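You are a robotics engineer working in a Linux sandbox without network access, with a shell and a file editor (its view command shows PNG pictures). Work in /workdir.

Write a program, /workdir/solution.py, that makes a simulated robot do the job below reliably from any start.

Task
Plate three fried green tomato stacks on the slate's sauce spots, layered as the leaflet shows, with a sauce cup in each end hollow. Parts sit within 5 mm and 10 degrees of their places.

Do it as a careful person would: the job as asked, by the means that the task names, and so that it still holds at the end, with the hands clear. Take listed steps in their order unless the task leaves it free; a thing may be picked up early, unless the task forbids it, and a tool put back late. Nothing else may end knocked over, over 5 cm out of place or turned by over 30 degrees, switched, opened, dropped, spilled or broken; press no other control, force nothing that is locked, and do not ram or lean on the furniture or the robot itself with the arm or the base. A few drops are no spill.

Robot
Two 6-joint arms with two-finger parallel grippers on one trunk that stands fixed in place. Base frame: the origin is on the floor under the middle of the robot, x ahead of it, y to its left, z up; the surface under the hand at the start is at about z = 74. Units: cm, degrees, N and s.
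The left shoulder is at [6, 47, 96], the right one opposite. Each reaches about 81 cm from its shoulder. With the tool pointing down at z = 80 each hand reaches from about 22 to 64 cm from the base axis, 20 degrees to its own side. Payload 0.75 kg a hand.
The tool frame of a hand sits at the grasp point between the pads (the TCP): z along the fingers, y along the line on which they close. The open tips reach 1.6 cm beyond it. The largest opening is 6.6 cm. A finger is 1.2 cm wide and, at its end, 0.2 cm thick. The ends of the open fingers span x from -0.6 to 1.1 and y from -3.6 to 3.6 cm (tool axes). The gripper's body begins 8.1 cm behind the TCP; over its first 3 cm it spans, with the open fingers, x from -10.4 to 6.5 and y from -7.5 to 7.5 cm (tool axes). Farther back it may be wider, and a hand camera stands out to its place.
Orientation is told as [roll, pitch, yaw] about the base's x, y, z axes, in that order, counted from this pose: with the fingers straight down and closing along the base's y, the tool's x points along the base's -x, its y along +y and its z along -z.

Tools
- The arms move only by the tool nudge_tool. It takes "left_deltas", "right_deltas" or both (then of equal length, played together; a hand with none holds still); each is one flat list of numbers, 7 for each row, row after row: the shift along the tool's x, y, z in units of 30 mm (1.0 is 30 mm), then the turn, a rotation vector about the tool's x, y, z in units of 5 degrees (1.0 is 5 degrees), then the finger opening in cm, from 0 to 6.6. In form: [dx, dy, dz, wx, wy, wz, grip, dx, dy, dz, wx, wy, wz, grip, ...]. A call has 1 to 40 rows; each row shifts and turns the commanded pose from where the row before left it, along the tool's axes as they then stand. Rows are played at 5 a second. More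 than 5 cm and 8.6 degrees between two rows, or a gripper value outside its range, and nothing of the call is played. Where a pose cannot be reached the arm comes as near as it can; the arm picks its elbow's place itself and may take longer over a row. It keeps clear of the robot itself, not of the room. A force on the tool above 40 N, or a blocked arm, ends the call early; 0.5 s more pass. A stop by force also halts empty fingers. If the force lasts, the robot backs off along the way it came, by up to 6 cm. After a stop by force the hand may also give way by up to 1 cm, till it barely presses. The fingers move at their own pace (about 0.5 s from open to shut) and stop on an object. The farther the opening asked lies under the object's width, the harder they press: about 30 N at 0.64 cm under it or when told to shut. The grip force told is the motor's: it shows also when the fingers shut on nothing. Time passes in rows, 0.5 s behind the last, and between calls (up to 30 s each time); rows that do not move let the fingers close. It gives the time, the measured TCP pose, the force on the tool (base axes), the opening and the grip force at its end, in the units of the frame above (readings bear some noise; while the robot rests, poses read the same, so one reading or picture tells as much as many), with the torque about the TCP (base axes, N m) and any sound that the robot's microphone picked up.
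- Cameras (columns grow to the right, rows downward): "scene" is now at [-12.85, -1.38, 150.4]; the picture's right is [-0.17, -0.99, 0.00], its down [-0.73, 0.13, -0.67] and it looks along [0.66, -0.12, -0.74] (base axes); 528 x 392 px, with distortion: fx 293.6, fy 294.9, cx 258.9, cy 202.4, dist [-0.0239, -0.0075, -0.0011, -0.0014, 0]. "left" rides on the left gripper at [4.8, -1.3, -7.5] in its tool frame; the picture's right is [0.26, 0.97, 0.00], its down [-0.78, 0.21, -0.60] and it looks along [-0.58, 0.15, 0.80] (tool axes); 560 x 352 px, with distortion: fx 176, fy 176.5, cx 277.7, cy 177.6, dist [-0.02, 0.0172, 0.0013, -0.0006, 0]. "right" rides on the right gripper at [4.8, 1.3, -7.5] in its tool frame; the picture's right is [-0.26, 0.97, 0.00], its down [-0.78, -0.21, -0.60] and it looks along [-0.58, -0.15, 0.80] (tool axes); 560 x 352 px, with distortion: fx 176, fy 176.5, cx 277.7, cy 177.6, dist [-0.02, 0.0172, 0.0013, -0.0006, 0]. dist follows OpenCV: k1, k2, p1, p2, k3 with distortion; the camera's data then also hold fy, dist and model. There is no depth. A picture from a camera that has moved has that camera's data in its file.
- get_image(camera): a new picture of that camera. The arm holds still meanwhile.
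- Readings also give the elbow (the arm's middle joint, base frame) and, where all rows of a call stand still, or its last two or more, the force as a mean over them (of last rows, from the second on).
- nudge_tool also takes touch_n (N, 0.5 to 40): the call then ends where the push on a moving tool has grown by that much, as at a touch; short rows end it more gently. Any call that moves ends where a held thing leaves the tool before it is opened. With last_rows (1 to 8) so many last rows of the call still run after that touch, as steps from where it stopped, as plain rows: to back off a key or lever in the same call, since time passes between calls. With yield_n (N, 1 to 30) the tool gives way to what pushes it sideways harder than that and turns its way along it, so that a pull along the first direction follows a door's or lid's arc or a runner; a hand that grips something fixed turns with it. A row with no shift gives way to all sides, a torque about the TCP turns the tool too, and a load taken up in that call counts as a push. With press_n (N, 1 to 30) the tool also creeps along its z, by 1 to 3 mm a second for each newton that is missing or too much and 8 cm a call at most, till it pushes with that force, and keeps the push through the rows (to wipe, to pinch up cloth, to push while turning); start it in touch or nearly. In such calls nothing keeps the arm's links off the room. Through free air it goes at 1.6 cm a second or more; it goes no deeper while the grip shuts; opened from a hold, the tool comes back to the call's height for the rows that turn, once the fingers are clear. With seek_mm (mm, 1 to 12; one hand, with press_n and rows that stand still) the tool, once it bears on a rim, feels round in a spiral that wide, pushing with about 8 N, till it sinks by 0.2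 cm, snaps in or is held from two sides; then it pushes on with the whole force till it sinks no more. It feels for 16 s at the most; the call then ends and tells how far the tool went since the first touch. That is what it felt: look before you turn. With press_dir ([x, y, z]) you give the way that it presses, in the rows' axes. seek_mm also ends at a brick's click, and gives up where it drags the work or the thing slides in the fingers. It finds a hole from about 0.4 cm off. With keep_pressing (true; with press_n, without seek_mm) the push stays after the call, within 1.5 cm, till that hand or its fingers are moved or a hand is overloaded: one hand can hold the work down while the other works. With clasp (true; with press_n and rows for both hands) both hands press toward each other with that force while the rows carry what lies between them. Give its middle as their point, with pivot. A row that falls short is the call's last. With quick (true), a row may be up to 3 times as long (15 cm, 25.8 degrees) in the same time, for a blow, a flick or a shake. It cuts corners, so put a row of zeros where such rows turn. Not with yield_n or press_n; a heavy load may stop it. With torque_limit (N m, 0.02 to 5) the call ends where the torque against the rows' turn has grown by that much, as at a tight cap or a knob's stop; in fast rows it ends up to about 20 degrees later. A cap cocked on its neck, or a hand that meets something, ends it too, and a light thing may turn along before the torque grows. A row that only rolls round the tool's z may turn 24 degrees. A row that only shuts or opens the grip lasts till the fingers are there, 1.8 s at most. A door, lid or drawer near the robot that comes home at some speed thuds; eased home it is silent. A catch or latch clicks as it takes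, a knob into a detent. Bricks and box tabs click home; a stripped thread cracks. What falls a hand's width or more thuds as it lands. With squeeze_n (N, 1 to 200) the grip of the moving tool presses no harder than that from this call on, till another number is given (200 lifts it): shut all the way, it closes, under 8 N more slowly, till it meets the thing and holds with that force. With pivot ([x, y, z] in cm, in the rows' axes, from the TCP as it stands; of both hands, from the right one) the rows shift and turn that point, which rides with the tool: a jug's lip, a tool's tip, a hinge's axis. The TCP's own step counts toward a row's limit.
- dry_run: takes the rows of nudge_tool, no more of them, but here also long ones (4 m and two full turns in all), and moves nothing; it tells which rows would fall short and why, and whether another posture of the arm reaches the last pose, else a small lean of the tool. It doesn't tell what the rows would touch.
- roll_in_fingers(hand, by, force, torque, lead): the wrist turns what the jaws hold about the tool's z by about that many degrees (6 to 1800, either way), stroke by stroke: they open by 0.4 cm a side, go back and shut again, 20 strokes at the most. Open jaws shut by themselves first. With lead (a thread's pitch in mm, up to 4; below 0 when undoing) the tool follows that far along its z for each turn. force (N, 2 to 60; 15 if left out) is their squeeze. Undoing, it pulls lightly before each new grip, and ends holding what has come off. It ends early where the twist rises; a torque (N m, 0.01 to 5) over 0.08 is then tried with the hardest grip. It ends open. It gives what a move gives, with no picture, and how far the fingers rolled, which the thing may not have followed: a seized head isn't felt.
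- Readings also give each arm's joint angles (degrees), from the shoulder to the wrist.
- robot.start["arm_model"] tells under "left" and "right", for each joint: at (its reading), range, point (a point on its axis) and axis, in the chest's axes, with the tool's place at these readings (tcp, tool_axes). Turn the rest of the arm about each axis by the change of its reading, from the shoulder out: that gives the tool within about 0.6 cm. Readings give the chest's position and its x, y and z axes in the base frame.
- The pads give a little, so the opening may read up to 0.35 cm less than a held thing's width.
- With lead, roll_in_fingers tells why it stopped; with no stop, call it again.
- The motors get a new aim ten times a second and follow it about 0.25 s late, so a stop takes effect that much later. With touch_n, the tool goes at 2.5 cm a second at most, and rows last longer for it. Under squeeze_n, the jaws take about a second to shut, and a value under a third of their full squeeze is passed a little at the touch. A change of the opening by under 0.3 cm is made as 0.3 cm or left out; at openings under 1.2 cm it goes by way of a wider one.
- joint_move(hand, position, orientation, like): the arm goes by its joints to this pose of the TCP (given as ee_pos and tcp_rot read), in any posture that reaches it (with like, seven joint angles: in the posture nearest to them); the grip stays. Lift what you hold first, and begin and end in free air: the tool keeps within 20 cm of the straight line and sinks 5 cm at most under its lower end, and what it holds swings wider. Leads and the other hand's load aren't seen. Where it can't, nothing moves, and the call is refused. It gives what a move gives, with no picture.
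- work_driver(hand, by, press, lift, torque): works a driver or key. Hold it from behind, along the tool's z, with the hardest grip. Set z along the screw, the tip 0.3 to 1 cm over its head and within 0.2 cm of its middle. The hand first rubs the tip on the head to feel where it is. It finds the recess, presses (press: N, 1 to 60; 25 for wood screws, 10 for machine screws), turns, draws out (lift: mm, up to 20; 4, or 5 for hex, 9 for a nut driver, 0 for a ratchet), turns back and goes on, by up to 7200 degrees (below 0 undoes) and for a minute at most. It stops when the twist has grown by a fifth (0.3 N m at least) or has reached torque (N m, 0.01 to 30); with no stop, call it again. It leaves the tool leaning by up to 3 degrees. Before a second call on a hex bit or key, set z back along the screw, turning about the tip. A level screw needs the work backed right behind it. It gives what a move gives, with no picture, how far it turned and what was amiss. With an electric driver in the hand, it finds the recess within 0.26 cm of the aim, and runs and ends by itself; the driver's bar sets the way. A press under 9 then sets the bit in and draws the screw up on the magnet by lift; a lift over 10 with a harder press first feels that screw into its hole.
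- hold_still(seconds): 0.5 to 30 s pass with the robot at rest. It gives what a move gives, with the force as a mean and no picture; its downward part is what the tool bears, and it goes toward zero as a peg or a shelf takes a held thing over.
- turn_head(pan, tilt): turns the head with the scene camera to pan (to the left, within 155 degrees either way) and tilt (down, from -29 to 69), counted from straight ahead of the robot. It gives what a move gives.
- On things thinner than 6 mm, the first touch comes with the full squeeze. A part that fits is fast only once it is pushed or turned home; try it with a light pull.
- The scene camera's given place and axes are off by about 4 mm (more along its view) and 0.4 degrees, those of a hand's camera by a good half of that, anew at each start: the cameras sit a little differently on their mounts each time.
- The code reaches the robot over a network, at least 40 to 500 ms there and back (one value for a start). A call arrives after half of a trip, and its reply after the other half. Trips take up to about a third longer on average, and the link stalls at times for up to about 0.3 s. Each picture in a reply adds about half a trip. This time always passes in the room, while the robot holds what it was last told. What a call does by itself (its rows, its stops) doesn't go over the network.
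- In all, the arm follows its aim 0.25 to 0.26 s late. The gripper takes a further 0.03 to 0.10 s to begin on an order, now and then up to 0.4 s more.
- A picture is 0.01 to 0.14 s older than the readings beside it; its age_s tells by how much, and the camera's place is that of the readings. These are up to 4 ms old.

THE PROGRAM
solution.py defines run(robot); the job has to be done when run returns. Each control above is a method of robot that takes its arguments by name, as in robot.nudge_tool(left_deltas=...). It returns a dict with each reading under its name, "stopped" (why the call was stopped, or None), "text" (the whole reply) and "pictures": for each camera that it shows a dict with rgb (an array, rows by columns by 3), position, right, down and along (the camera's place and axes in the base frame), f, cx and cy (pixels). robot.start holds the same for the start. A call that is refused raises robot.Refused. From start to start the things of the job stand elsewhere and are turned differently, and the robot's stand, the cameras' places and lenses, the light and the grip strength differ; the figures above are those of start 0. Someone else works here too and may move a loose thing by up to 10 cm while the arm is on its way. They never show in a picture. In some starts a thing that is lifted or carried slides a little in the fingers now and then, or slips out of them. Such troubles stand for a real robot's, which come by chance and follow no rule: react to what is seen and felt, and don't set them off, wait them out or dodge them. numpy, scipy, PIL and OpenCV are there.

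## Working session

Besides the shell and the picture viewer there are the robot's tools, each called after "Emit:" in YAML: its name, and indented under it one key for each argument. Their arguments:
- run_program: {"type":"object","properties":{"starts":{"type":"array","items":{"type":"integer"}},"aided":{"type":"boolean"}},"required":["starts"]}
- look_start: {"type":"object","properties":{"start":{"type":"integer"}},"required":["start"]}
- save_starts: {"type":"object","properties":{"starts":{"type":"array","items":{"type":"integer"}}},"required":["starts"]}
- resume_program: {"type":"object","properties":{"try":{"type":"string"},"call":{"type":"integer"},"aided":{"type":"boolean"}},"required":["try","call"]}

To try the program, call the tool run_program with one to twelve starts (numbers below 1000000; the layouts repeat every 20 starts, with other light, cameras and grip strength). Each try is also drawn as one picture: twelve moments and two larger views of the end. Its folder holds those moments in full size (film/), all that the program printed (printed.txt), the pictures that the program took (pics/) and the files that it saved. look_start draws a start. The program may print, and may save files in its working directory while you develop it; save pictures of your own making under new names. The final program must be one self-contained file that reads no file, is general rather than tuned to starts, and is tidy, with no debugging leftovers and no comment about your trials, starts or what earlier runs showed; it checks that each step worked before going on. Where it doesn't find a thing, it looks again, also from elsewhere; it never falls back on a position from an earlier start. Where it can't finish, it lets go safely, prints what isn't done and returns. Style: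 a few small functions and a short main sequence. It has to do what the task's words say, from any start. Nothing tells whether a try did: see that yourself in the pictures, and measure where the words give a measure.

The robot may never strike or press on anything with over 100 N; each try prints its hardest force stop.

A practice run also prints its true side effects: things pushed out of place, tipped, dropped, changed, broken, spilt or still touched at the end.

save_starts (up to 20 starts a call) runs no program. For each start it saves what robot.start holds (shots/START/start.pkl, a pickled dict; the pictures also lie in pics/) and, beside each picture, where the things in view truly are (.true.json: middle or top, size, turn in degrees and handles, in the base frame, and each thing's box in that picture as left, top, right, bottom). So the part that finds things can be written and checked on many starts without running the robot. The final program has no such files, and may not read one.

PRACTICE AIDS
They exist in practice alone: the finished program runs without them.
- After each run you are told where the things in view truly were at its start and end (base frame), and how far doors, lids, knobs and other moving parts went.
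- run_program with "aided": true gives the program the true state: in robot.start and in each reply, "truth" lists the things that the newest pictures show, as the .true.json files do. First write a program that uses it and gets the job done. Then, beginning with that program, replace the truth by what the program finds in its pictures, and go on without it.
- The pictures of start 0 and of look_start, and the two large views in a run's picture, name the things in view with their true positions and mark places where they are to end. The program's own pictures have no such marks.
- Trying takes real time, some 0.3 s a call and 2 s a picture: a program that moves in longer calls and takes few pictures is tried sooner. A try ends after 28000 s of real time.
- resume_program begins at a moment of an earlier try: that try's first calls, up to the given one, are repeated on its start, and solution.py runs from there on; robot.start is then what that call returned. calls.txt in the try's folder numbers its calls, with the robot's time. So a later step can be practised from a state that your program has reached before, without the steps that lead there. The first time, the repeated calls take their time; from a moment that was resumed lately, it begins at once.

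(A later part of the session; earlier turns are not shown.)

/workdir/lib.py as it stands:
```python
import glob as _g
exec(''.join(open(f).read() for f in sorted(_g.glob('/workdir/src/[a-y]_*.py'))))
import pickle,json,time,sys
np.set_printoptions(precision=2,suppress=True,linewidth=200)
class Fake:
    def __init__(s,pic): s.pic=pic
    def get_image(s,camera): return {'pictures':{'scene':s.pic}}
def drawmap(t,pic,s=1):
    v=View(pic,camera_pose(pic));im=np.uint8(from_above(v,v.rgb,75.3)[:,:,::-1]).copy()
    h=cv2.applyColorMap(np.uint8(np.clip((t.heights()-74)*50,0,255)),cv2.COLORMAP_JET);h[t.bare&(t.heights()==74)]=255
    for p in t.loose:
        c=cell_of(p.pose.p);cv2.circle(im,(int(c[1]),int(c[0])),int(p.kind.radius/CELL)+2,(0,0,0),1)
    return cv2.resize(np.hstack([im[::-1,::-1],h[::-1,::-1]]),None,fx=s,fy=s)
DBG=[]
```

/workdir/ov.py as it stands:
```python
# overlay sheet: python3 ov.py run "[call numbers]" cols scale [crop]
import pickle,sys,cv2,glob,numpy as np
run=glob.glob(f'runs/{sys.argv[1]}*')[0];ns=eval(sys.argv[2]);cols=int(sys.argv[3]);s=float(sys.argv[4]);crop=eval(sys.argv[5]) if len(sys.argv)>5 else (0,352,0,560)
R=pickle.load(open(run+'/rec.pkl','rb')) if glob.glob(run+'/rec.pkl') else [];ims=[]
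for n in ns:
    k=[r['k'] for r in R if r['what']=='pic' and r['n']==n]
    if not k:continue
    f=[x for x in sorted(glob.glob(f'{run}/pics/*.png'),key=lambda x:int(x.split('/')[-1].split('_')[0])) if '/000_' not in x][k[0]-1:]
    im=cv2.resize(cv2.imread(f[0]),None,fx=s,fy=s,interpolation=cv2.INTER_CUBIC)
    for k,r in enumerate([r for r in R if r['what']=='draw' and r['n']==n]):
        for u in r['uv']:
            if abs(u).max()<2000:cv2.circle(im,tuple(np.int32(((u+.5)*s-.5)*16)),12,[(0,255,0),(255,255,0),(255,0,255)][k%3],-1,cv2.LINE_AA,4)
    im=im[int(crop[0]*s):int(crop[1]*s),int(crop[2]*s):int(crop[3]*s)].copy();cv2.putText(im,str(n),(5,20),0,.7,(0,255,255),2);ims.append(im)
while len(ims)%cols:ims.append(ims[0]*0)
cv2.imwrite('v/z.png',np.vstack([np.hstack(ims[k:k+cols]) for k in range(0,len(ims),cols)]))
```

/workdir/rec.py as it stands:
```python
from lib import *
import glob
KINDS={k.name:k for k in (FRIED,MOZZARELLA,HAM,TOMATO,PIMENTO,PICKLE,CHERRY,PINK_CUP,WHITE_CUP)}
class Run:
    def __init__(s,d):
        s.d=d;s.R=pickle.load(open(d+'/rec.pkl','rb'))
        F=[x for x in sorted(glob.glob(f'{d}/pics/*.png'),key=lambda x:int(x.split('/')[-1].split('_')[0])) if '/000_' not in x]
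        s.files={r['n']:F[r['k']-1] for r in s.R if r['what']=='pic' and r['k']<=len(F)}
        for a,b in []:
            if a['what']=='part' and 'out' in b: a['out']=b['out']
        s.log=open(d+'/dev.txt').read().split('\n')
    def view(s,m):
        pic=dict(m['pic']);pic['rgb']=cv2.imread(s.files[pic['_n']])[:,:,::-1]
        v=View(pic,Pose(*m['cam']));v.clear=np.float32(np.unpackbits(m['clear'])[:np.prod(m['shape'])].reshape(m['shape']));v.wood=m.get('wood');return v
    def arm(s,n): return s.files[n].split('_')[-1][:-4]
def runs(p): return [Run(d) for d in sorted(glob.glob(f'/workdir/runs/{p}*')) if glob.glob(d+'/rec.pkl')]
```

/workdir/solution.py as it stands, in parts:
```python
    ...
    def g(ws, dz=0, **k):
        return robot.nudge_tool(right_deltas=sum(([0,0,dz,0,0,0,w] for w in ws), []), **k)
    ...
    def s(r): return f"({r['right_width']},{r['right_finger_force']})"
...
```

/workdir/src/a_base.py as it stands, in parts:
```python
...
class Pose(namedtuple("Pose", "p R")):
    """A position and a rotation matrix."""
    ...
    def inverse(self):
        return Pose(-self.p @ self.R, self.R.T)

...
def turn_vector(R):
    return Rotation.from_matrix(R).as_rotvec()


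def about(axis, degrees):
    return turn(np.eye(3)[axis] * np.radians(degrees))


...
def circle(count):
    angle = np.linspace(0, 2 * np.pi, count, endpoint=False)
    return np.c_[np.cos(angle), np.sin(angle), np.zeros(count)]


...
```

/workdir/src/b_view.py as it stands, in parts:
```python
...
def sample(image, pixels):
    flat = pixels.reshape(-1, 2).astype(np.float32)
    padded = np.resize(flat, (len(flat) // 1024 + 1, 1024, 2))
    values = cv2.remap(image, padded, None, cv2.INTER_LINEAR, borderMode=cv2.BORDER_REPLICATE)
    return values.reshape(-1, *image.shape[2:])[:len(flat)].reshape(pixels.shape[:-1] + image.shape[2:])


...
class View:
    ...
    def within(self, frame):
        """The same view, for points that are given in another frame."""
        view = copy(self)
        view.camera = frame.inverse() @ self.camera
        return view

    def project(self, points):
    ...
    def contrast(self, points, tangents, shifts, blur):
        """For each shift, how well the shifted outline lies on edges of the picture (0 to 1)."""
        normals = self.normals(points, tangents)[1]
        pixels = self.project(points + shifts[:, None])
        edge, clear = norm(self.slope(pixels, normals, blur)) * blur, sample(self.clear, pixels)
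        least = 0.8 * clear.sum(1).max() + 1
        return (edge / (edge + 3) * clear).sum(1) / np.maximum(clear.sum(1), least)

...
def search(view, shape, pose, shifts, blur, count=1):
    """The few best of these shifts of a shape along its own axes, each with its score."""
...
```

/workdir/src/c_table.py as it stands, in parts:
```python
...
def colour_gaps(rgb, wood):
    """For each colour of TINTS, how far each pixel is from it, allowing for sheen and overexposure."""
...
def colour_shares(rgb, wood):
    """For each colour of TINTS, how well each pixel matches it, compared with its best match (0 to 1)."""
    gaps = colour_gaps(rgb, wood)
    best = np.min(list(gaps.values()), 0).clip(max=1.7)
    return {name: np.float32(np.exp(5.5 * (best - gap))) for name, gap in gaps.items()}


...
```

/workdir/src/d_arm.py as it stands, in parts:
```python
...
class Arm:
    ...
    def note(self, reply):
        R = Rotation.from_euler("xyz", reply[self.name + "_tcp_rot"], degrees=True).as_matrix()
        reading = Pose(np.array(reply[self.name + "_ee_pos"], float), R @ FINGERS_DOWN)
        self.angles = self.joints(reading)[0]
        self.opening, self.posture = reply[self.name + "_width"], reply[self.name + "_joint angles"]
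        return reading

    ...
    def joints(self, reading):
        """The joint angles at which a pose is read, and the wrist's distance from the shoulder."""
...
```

View /workdir/v/a.png

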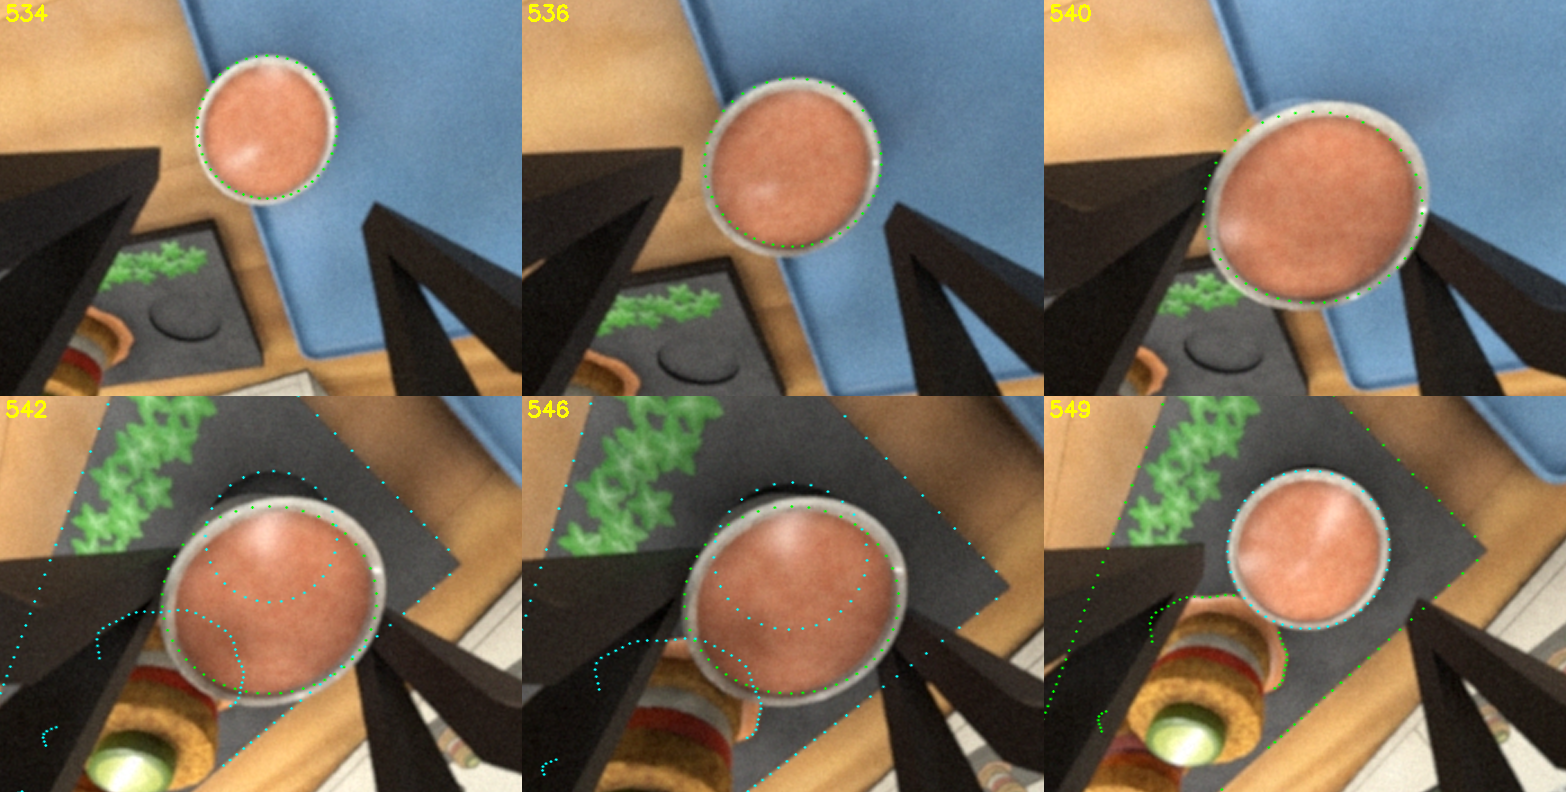

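```bash
cd /workdir; cat > cupr.py <<'E'
from rec import *
acc={}
for r in runs('020')+runs('015'):
    for p in r.R:
        if p['what']!='part' or 'out' not in p or 'cup' not in p['kind'] or p['spread'][0]>3: continue
        if r.d.endswith('start45') and p['view']['pic']['_n']>520: continue
        v=r.view(p['view']).within(Pose(*p['out']));out=circle(48);T=np.cross(UP,out)
        S=np.array([[v.contrast(out*rad+z*UP,T,ORIGIN[None],0.8)[0] for rad in np.arange(2.3,2.95,0.05)] for z in np.arange(2.4,3.45,0.15)])
        acc.setdefault(p['kind'],[]).append(S)
for k,v in acc.items(): print(k,len(v));print(np.arange(2.3,2.95,0.05));print(np.c_[np.arange(2.4,3.45,0.15),np.mean(v,0)])
E
python3 cupr.py; python3 - <<'E'
import glob,re,collections,numpy as np
D=collections.defaultdict(list)
for d in glob.glob('/workdir/runs/01[45]*')+glob.glob('/workdir/runs/020*'):
    for l in open(d+'/dev.txt'):
        if 'CHECK' in l: D[l.split('CHECK ')[1][:6]].append(float(l.split('end [')[1].split(']')[0].split()[2]))
for k,v in D.items(): print(k,len(v),np.percentile(v,[0,5,50,95,100]).round(1),np.sort(v)[-3:])
E
```

```text
white sauce cup 165
[2.3  2.35 2.4  2.45 2.5  2.55 2.6  2.65 2.7  2.75 2.8  2.85 2.9  2.95]
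[[2.4  0.26 0.27 0.3  0.32 0.33 0.35 0.4  0.45 0.47 0.47 0.46 0.44 0.42 0.41]
 [2.55 0.27 0.28 0.3  0.33 0.35 0.36 0.4  0.46 0.5  0.51 0.51 0.48 0.47 0.45]
 [2.7  0.29 0.3  0.31 0.33 0.37 0.39 0.41 0.47 0.54 0.57 0.56 0.52 0.47 0.44]
 [2.85 0.31 0.32 0.32 0.34 0.39 0.44 0.46 0.48 0.53 0.56 0.56 0.55 0.52 0.49]
 [3.   0.33 0.34 0.36 0.4  0.44 0.47 0.44 0.4  0.5  0.61 0.64 0.62 0.55 0.48]
 [3.15 0.37 0.42 0.44 0.43 0.38 0.33 0.47 0.52 0.5  0.59 0.64 0.68 0.62 0.53]
 [3.3  0.43 0.43 0.38 0.34 0.39 0.47 0.49 0.44 0.49 0.64 0.75 0.74 0.63 0.46]
 [3.45 0.38 0.41 0.42 0.42 0.41 0.4  0.46 0.56 0.61 0.62 0.68 0.63 0.51 0.34]]
pink sauce cup 121
[2.3  2.35 2.4  2.45 2.5  2.55 2.6  2.65 2.7  2.75 2.8  2.85 2.9  2.95]
[[2.4  0.32 0.36 0.39 0.41 0.42 0.43 0.46 0.51 0.53 0.53 0.52 0.5  0.48 0.47]
 [2.55 0.31 0.36 0.4  0.44 0.45 0.46 0.48 0.54 0.58 0.59 0.59 0.56 0.53 0.49]
 [2.7  0.3  0.36 0.42 0.47 0.5  0.51 0.51 0.57 0.63 0.66 0.64 0.59 0.53 0.48]
 [2.85 0.32 0.36 0.44 0.51 0.56 0.6  0.59 0.59 0.64 0.66 0.65 0.61 0.55 0.5 ]
 [3.   0.34 0.39 0.47 0.57 0.64 0.65 0.62 0.55 0.59 0.67 0.69 0.65 0.55 0.47]
 [3.15 0.4  0.46 0.52 0.59 0.64 0.64 0.64 0.61 0.54 0.62 0.65 0.69 0.62 0.53]
 [3.3  0.46 0.49 0.51 0.55 0.65 0.69 0.64 0.53 0.51 0.64 0.76 0.75 0.62 0.44]
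 [3.45 0.46 0.49 0.53 0.57 0.59 0.59 0.61 0.63 0.64 0.62 0.69 0.64 0.5  0.32]]
fried  129 [-1.2 -0.6  0.   0.4  1. ] [0.6 0.8 1. ]
mozzar 44 [-0.8 -0.7 -0.2  0.4  0.5] [0.4 0.4 0.5]
ham 2  22 [-0.3 -0.3 -0.1  0.1  0.3] [0.1 0.1 0.3]
red to 43 [-0.8 -0.7  0.   0.6  1. ] [0.6 0.8 1. ]
piment 21 [0.  0.1 0.3 0.8 1. ] [0.8 0.8 1. ]
pickle 40 [-1.5 -0.8  0.3  0.6  0.9] [0.6 0.8 0.9]
cherry 21 [-0.7 -0.6  0.   0.7  1. ] [0.6 0.7 1. ]
white  19 [-1.5 -1.2 -0.8 -0.3 -0.3] [-0.4 -0.3 -0.3]
pink s 19 [-1.4 -1.2 -0.9 -0.2  2. ] [-0.5 -0.4  2. ]
```

```bash
cd /workdir; f() { awk -F'[][ ]' -v a=$2 -v b=$3 '$2>=a && $2<=b' runs/020_start$1/dev.txt | grep -v "slate d_mm\|trim\|load" | sed 's/  */ /g' | cut -c1-140; }; f 48 176 250 | head -36; echo; f 59 425 455 | head -16
```

```text
[177 304] grip 6.6 -> 6.59 moved [0.4 0.7 0.1]
[182 314] LOOK 11 of 11 slate [47.07 4.99 74. ]
[182 314] MOVE red tomato left [32.97 0.3 74. ] -> 1 [47.64 14.47 78.02] lean 0 yaws -45 -40 cost 0.0
[184 320] SETBACK the red tomato is not where it was expected
[184 320] part FAIL red tomato [32.97 0.3 74. ] sup [0.02] 
[188 328] LOOK 11 of 11 slate [47.07 4.99 74. ]
[190 334] part red to [36.97 -5.84 77.94] d_mm [ 38.4 -60.3 25.4] tilt [46.2 -0.2] sup 0.65 
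[192 343] HUNT red tomato [33.13 0.19 78.73] -> (array([36.97, -5.84, 77.94]), 54)
[192 343] MOVE red tomato right [36.97 -5.84 77.94] -> None [31.6 0.4 74. ] lean 25 yaws 44 10 cost 5.3
[194 348] SETBACK the red tomato is not where it was expected
[194 348] part FAIL red tomato [36.97 -5.84 77.94] sup [0.09] 
[198 356] LOOK 11 of 11 slate [47.07 4.99 74. ]
[200 362] part red to [44.38 -5.62 80.2 ] d_mm [34.5 2.2 35.4] tilt [-36. -12.] sup 0.77 
[202 368] HUNT red tomato [40.93 -5.84 80.64] -> (array([44.38, -5.62, 80.2 ]), 41)
[202 368] MOVE red tomato left [44.38 -5.62 80.2 ] -> 1 [47.64 14.47 78.02] lean 20 yaws -82 -25 cost 1.4
[204 374] SETBACK the red tomato is not where it was expected
[204 374] part FAIL red tomato [44.38 -5.62 80.2 ] sup [0.45 0.52 0.4 0.47 0.53 0.42 0.44 0.35 0.46 0.37 0.45 0.49 0.25] 
[208 382] LOOK 11 of 11 slate [47.07 4.99 74. ]
[210 388] part red to [44.49 -5.71 80.31] d_mm [31.2 9.2 36.5] tilt [-37.2 -19.2] sup 0.73 
[212 394] HUNT red tomato [41.37 -6.62 83.81] -> (array([44.49, -5.71, 80.31]), 47)
[212 394] MOVE red tomato left [44.49 -5.71 80.31] -> 1 [47.64 14.47 78.02] lean 25 yaws -61 -70 cost 2.5
[214 400] part red to [43.19 -3.97 79.49] d_mm [-13. 17.3 -8.2] tilt [-36.1 -35.9] sup 0.56 
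[215 401] TEXT nudge_tool None {'left hand out of reach, approached as far as the arm can': 'row 3 (row 3: joint 2 at its end (1 is at the s
[215 401] SETBACK the left arm was stopped: out of reach
[219 408] LOOK 11 of 11 slate [47.07 4.99 74. ]
[221 414] part red to [44.56 -5.61 80.44] d_mm [27. 2.4 37.8] tilt [-36.2 -14.9] sup 0.83 
[223 422] HUNT red tomato [41.85 -5.85 82. ] -> (array([44.56, -5.61, 80.44]), 43)
[223 422] MOVE red tomato left [44.56 -5.61 80.44] -> 1 [47.64 14.47 78.02] lean 20 yaws -47 -25 cost 2.4
[225 427] SETBACK the red tomato is not where it was expected
[225 427] part FAIL red tomato [44.56 -5.61 80.44] sup [0.44 0.42 0.48 0.4 0.36 0.5 0.41 0.36 0.44 0.41 0.44 0.53 0.26] 
[229 436] LOOK 11 of 11 slate [47.07 4.99 74. ]
[231 441] part red to [44.5 -5.84 80.34] d_mm [29.4 9.8 36.8] tilt [-40.1 -19.1] sup 0.71 
[233 448] HUNT red tomato [41.56 -6.82 83.91] -> (array([44.5 , -5.84, 80.34]), 51)
[233 448] MOVE red tomato left [44.5 -5.84 80.34] -> 1 [47.64 14.47 78.02] lean 25 yaws -78 -70 cost 5.3
[235 453] SETBACK the red tomato is not where it was expected
[235 453] part FAIL red tomato [44.5 -5.84 80.34] sup [0.5 0.42 0.49 0.49 0.38 0.41 0.46 0.37 0.41 0.54 0.49 0.34 0.33] 

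[428 724] LOOK 2 of 2 slate [44.45 0.74 74. ]
[428 724] MOVE pink sauce cup right [31.26 -0. 74. ] -> 0 [ 42.91 -16.99 75.15] lean 0 yaws 60 65 cost 0.0
[430 730] part pink s [31.1 0.01 73.91] d_mm [-1.6 0.1 -0.9] tilt [-0. 0.1] sup 1.0 
[432 732] part pink s [31.13 -0.02 73.85] d_mm [ 0.2 -0.3 -0.6] tilt [-0.1 0.1] sup 1.0 
[434 737] grip 0 -> 5.37 moved [ 0.5 -0.1 0.2]
[436 739] SETBACK the pink sauce cup is not where it was expected
[436 739] part FAIL pink sauce cup [31.11 -0.11 77. ] sup [0.45 0.28 0.38 0.28 0.22] 
[442 755] grip 6.6 -> 6.56 moved [0.3 0. 0.3]
[446 762] LOOK 2 of 2 slate [44.45 0.74 74. ]
[448 766] part pink s [ 57.56 -51.14 74.06] d_mm [-0.4 0.6 -5.9] tilt [ 0.3 -0.6] sup 1.0 
[450 772] HUNT pink sauce cup [ 57.6 -51.2 74. ] -> (array([ 57.58, -51.17, 74.06]), 0)
[450 772] MOVE pink sauce cup right [ 57.58 -51.17 74.06] -> 0 [ 42.91 -16.99 75.15] lean 0 yaws -5 65 cost 0.0
[452 776] part pink s [ 57.59 -51.18 74.04] d_mm [ 0.1 -0. -0.3] tilt [ 0.2 -0. ] sup 1.0 
[454 779] part pink s [ 57.63 -51.24 73.98] d_mm [ 0.3 -0.6 -0.5] tilt [0.1 0.1] sup 1.0 
```

```bash
cd /workdir; python3 ov.py 020_start48 "[182,184,188,190,194,200]" 3 0.95 "(0,352,0,528)"
```

```text
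(no output)
```

View /workdir/v/z.png

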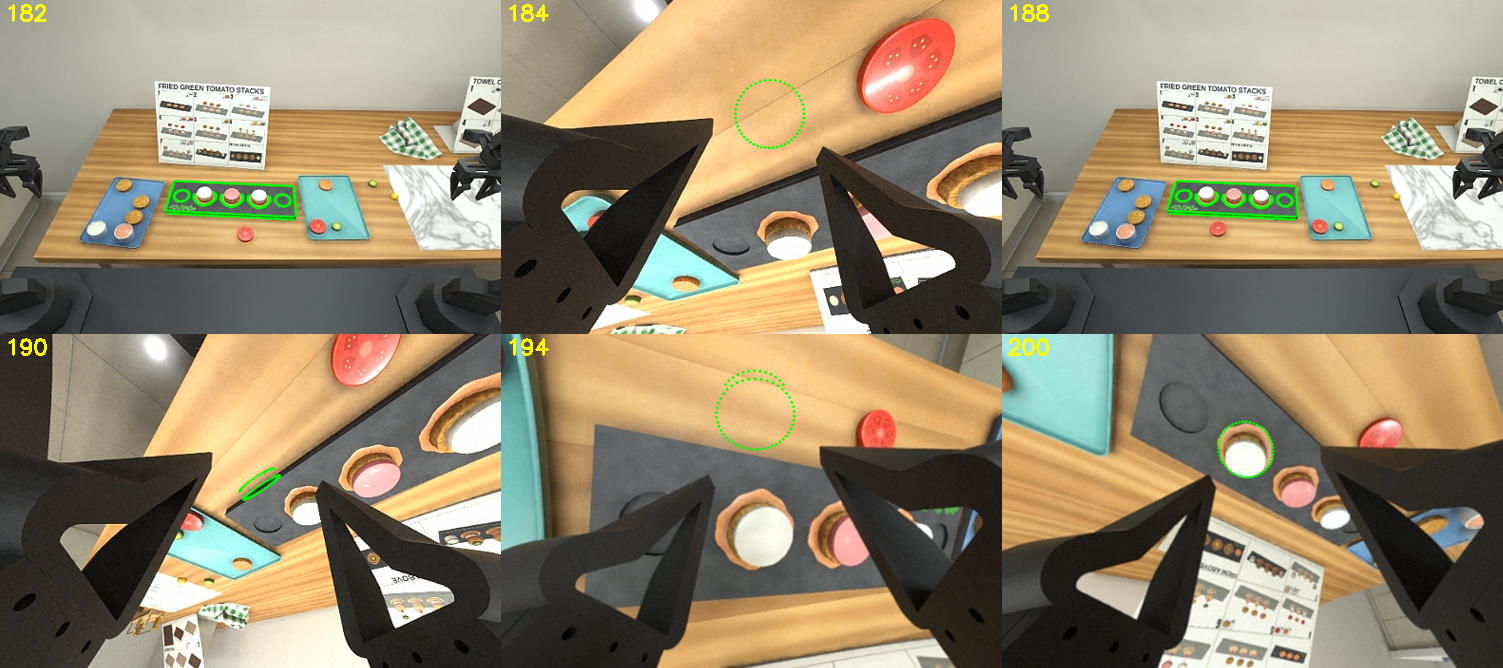

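```bash
cd /workdir; cat r2.py; cat > cm.py <<'E'
from rec import *
import collections
D=collections.defaultdict(list)
for r in runs('020')+runs('015')+runs('016'):
    for p in r.R:
        if p['what']!='part' or 'out' not in p or not 1<p['spread'][0]<3: continue
        v=r.view(p['view']);kind=KINDS[p['kind']];pose=Pose(*p['out'])
        face=kind.radius*np.vstack([0.35*circle(8),0.65*circle(8)])+0.95*kind.height*UP
        rgb=sample(v.rgb,v.within(pose).project(face));s=np.sort(colour_shares(rgb,v.wood)[kind.colour]);g=np.sort(colour_gaps(rgb,v.wood)[kind.colour])
        D[kind.name].append((s[8:].mean(),s[6:].mean(),s[8],g[:8].mean()))
for k,v in D.items():
    v=np.array(v);print(k[:8],len(v),'top8',np.percentile(v[:,0],[0,3,10]),'top10',np.percentile(v[:,1],[0,3,10]),'med',np.percentile(v[:,2],[0,3,10]),'gap',np.percentile(v[:,3],[50,90,97,100]))
E
python3 cm.py; python3 ov.py 020_start59 "[432,436]" 2 1.3 "(0,300,80,480)"
```

```text
from rec import *
from multiprocessing import Pool
def one(a):
    run,r=a;v=run.view(r['view']);k=KINDS[r['kind']];n=r['view']['pic']['_n'];sp=(8,8,*r['spread'][2:]);t0=time.time()
    try:p=levelled(k,sight_part(v,k,Pose(*r['pose']),sp,ground=ndimage.minimum_filter(r['k']['ground'],5)))
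    except Setback:p=None
    o=levelled(k,Pose(*r['out'])) if 'out' in r else None
    sl=[q for q in run.R if q['what']=='look' and q['n']<=n and q.get('truth')][-1];ts=[t for t in sl['truth'] if 'slate' in t['name']][0];off=sl['slate'][0][:2]-ts['centre'][:2]
    T=[t for t in r['truth']+sl['truth'] if k.name.split()[0] in t['name']]
    def f(p):
        if p is None:return None
        if not T:return '?'
        t=min(T,key=lambda t:norm(np.r_[t['centre'][:2]+off,t['centre'][2]]-p.apply(k.height/2*UP)));e=p.apply(k.height/2*UP)-np.r_[t['centre'][:2]+off,t['centre'][2]]
        return round(float(norm(e[:2])),1),round(float(e[2]),1),round(tilt_of(p)),t['tilt']
    return run.d[-2:],n,k.name[:6],f(p),f(o),round(time.time()-t0,1)
J=[]
for run in runs(sys.argv[1]):
    J+=[(run,r) for r in run.R if r['what']=='part' and r['k']]
R=Pool(2).map(one,J,1)
ok=lambda f:f and f!='?' and f[0]<1.2 and abs(f[1])<.6 and abs(f[2]-f[3])<9
print(len(R),'new ok',sum(bool(ok(r[3])) for r in R),'old ok',sum(bool(ok(r[4])) for r in R),'time',np.mean([r[5] for r in R]),max(r[5] for r in R))
for r in R:
    if not ok(r[3]) and (r[3] or r[4]):print(*r)
fried to 178 top8 [0.81 1.   1.  ] top10 [0.75 1.   1.  ] med [0.63 1.   1.  ] gap [0.08 0.16 0.23 0.37]
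mozzarel 82 top8 [1. 1. 1.] top10 [1. 1. 1.] med [1. 1. 1.] gap [0.05 0.16 0.21 0.26]
ham 34 top8 [1. 1. 1.] top10 [1. 1. 1.] med [1. 1. 1.] gap [0.05 0.12 0.17 0.23]
red toma 79 top8 [0.33 0.91 1.  ] top10 [0.26 0.8  1.  ] med [0.01 0.43 1.  ] gap [0.08 0.12 0.19 1.01]
pimento  30 top8 [1. 1. 1.] top10 [0.91 0.99 1.  ] med [1. 1. 1.] gap [0.18 0.31 0.35 0.38]
pickle 85 top8 [1. 1. 1.] top10 [0.9 1.  1. ] med [1. 1. 1.] gap [0.15 0.29 0.34 0.45]
cherry t 50 top8 [1. 1. 1.] top10 [0.93 0.98 1.  ] med [1. 1. 1.] gap [0.28 0.41 0.46 0.56]
white sa 39 top8 [1. 1. 1.] top10 [1. 1. 1.] med [1. 1. 1.] gap [0.1  0.2  0.25 0.4 ]
pink sau 27 top8 [0.71 0.85 0.97] top10 [0.66 0.76 0.94] med [0.49 0.51 0.87] gap [0.09 0.24 0.45 0.57]
```

View /workdir/v/z.png

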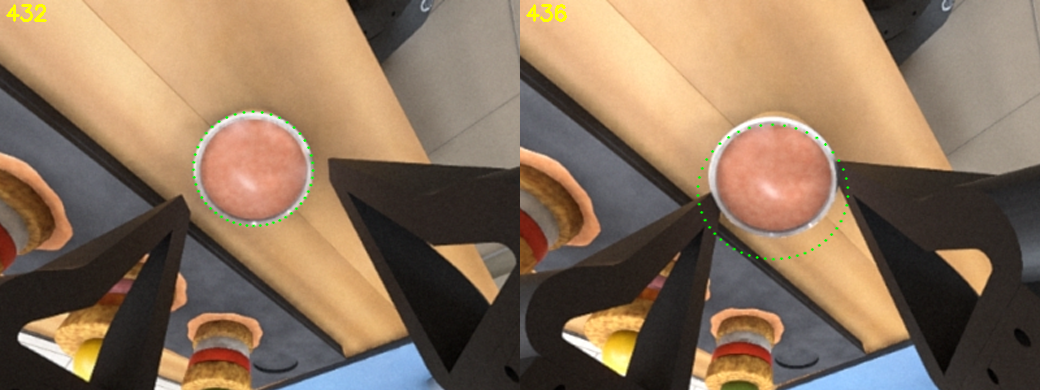

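```bash
cd /workdir; cat src/[a-e]_*.py > solution.py; cat >> solution.py <<'E'
import re
def run(robot):
    arm = Arm.__new__(Arm); arm.name='left'; arm.shoulder=SHOULDERS['left']; arm.errors=np.zeros(9)
    at = arm.note(robot.start); why=set()
    for y in (0, 20, 40):
        for yaw in (-85, -60, -30, 0, 40):
            out=[]
            for lean in (15, 0, -10, -20, -30):
                R = about(2, yaw) @ about(1, -lean) @ FINGERS_DOWN
                xs = np.arange(33, 15, -0.5); rows=[]; a=at
                for p in [Pose(np.array([35,y,85.]),R)]+[Pose(np.array([x,y,75.6]),R) for x in xs]:
                    s=a.inverse()@p; a=p; rows+= [*s.p/3,*np.degrees(turn_vector(s.R))/5, 4.5]
                t=robot.dry_run(left_deltas=[float(v) for v in rows])['text']
                m=re.search(r'rows? (\d+)',t)
                if m: why.add(re.sub(r'[\d.]+','#',t)[:200])
                k=int(m.group(1))-2 if m else len(xs)
                j=arm.joints(Pose(np.array([xs[max(k-1,0)],y,75.6]),R))
                out.append(f"{xs[k-1] if k>0 else 'no'}{'' if j[1]<57.5 else '!'}")
            print('y',y,'yaw',yaw,*out)
    for w in list(why)[:6]: print(w)
E
```

```text
(no output)
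```

Emit:
resume_program:
  try: "020_start49"
  call: 1

```text
start 49: the program ran to its end; ended at 19 s after 75 calls; force stops 0; side effects: none; picture: runs/031_start49/film.png
truly, at the start (base frame, cm): slate platter middle [45.0, 5.2, 74.8], turned -85.0 degrees; fried green tomato middle [50.0, 44.0, 75.1], turned -90.0 degrees; mozzarella round middle [49.1, -22.8, 74.9], turned -43.0 degrees; red tomato slice middle [40.2, -29.1, 74.9], turned 4.0 degrees; fried green tomato middle [50.0, 35.0, 75.1], turned 51.0 degrees; pickle chip middle [39.2, -47.2, 74.5], turned 141.0 degrees; fried green tomato middle [43.4, 44.0, 75.1], turned 145.0 degrees; ham round middle [40.1, -22.9, 74.9], turned -168.0 degrees; pimento cheese round middle [49.2, -29.0, 74.9], turned -121.0 degrees; fried green tomato middle [43.4, 35.0, 75.1], turned -74.0 degrees; yellow cherry tomato half middle [33.3, -45.7, 74.9], turned 61.0 degrees; fried green tomato middle [36.8, 44.0, 75.1], turned 20.0 degrees; mozzarella round middle [31.2, -35.4, 74.9], turned 67.0 degrees; red tomato slice middle [31.1, -23.0, 74.9], turned 114.0 degrees; fried green tomato middle [36.8, 35.0, 75.1], turned 161.0 degrees; pickle chip middle [31.2, -29.2, 74.9], turned -152.0 degrees
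truly, at the end (base frame, cm): slate platter middle [45.0, 5.2, 74.8], turned -85.0 degrees; fried green tomato middle [50.0, 44.0, 75.1], turned -90.0 degrees; mozzarella round middle [49.1, -22.8, 74.9], turned -43.0 degrees; red tomato slice middle [40.2, -29.1, 74.9], turned 4.0 degrees; fried green tomato middle [50.0, 35.0, 75.1], turned 51.0 degrees; pickle chip middle [39.2, -47.2, 74.5], turned 141.0 degrees; fried green tomato middle [43.4, 44.0, 75.1], turned 145.0 degrees; ham round middle [40.1, -22.9, 74.9], turned -168.0 degrees; pimento cheese round middle [49.2, -29.0, 74.9], turned -121.0 degrees; fried green tomato middle [43.4, 35.0, 75.1], turned -74.0 degrees; yellow cherry tomato half middle [33.3, -45.7, 74.9], turned 61.0 degrees; fried green tomato middle [36.8, 44.0, 75.1], turned 20.0 degrees; mozzarella round middle [31.2, -35.4, 74.9], turned 67.0 degrees; red tomato slice middle [31.1, -23.0, 74.9], turned 114.0 degrees; fried green tomato middle [36.8, 35.0, 75.1], turned 161.0 degrees; pickle chip middle [31.2, -29.2, 74.9], turned -152.0 degrees
y 0 yaw -85 25.0 23.5 24.5 no! no!
y 0 yaw -60 25.5 24.0 23.5 no! no!
y 0 yaw -30 25.5 22.5 22.0 no! no!
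y 0 yaw 0 26.0 23.0 19.5 18.5 no!
y 0 yaw 40 25.0 23.5 22.5 22.0 21.0
y 20 yaw -85 25.0 25.0 25.0 24.5 24.5
y 20 yaw -60 25.5 24.5 23.5 23.0 22.5
y 20 yaw -30 25.5 23.0 22.0 21.5 20.5
y 20 yaw 0 26.0 23.0 19.5 18.5 18.0
y 20 yaw 40 25.0 23.5 22.5 22.0 21.0
y 40 yaw -85 25.0 25.0 25.0 25.0 24.5
y 40 yaw -60 25.5 24.5 24.0 23.5 22.5
y 40 yaw -30 25.5 23.0 22.0 21.5 20.5
y 40 yaw 0 26.0 23.5 21.5 18.5 18.0
y 40 yaw 40 25.0 23.5 22.5 22.0 21.0
left hand would fall short: row #, #, #, #, #, #, #, #, #, #, #, #, #, #, #, #, #, #, #, #, # (row #: the arm would meet the robot's body; short by # cm and # degrees; no clear posture reaches the las
left hand would fall short: row #, #, #, #, #, #, #, # (row #: the arm would meet the robot's body; short by # cm and # degrees; no clear posture reaches the last pose from here)
left hand would fall short: row #, #, #, #, #, #, #, #, #, #, #, #, #, #, #, #, #, #, # (row #: the arm would meet the robot's body; short by # cm and # degrees; no clear posture reaches the last pose
left hand would fall short: row #, #, #, #, #, #, #, #, #, #, #, #, #, # (row #: the arm would meet the robot's body; short by # cm and # degrees; no clear posture reaches the last pose from here)
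left hand would fall short: row #, #, #, #, #, #, #, #, #, #, #, #, #, #, #, # (row #: the arm would meet the robot's body; short by # cm and # degrees; no clear posture reaches the last pose from her
left hand would fall short: row #, #, #, #, #, #, #, #, #, #, #, #, # (row #: the arm would meet the robot's body; short by # cm and # degrees; no clear posture reaches the last pose from here)
```

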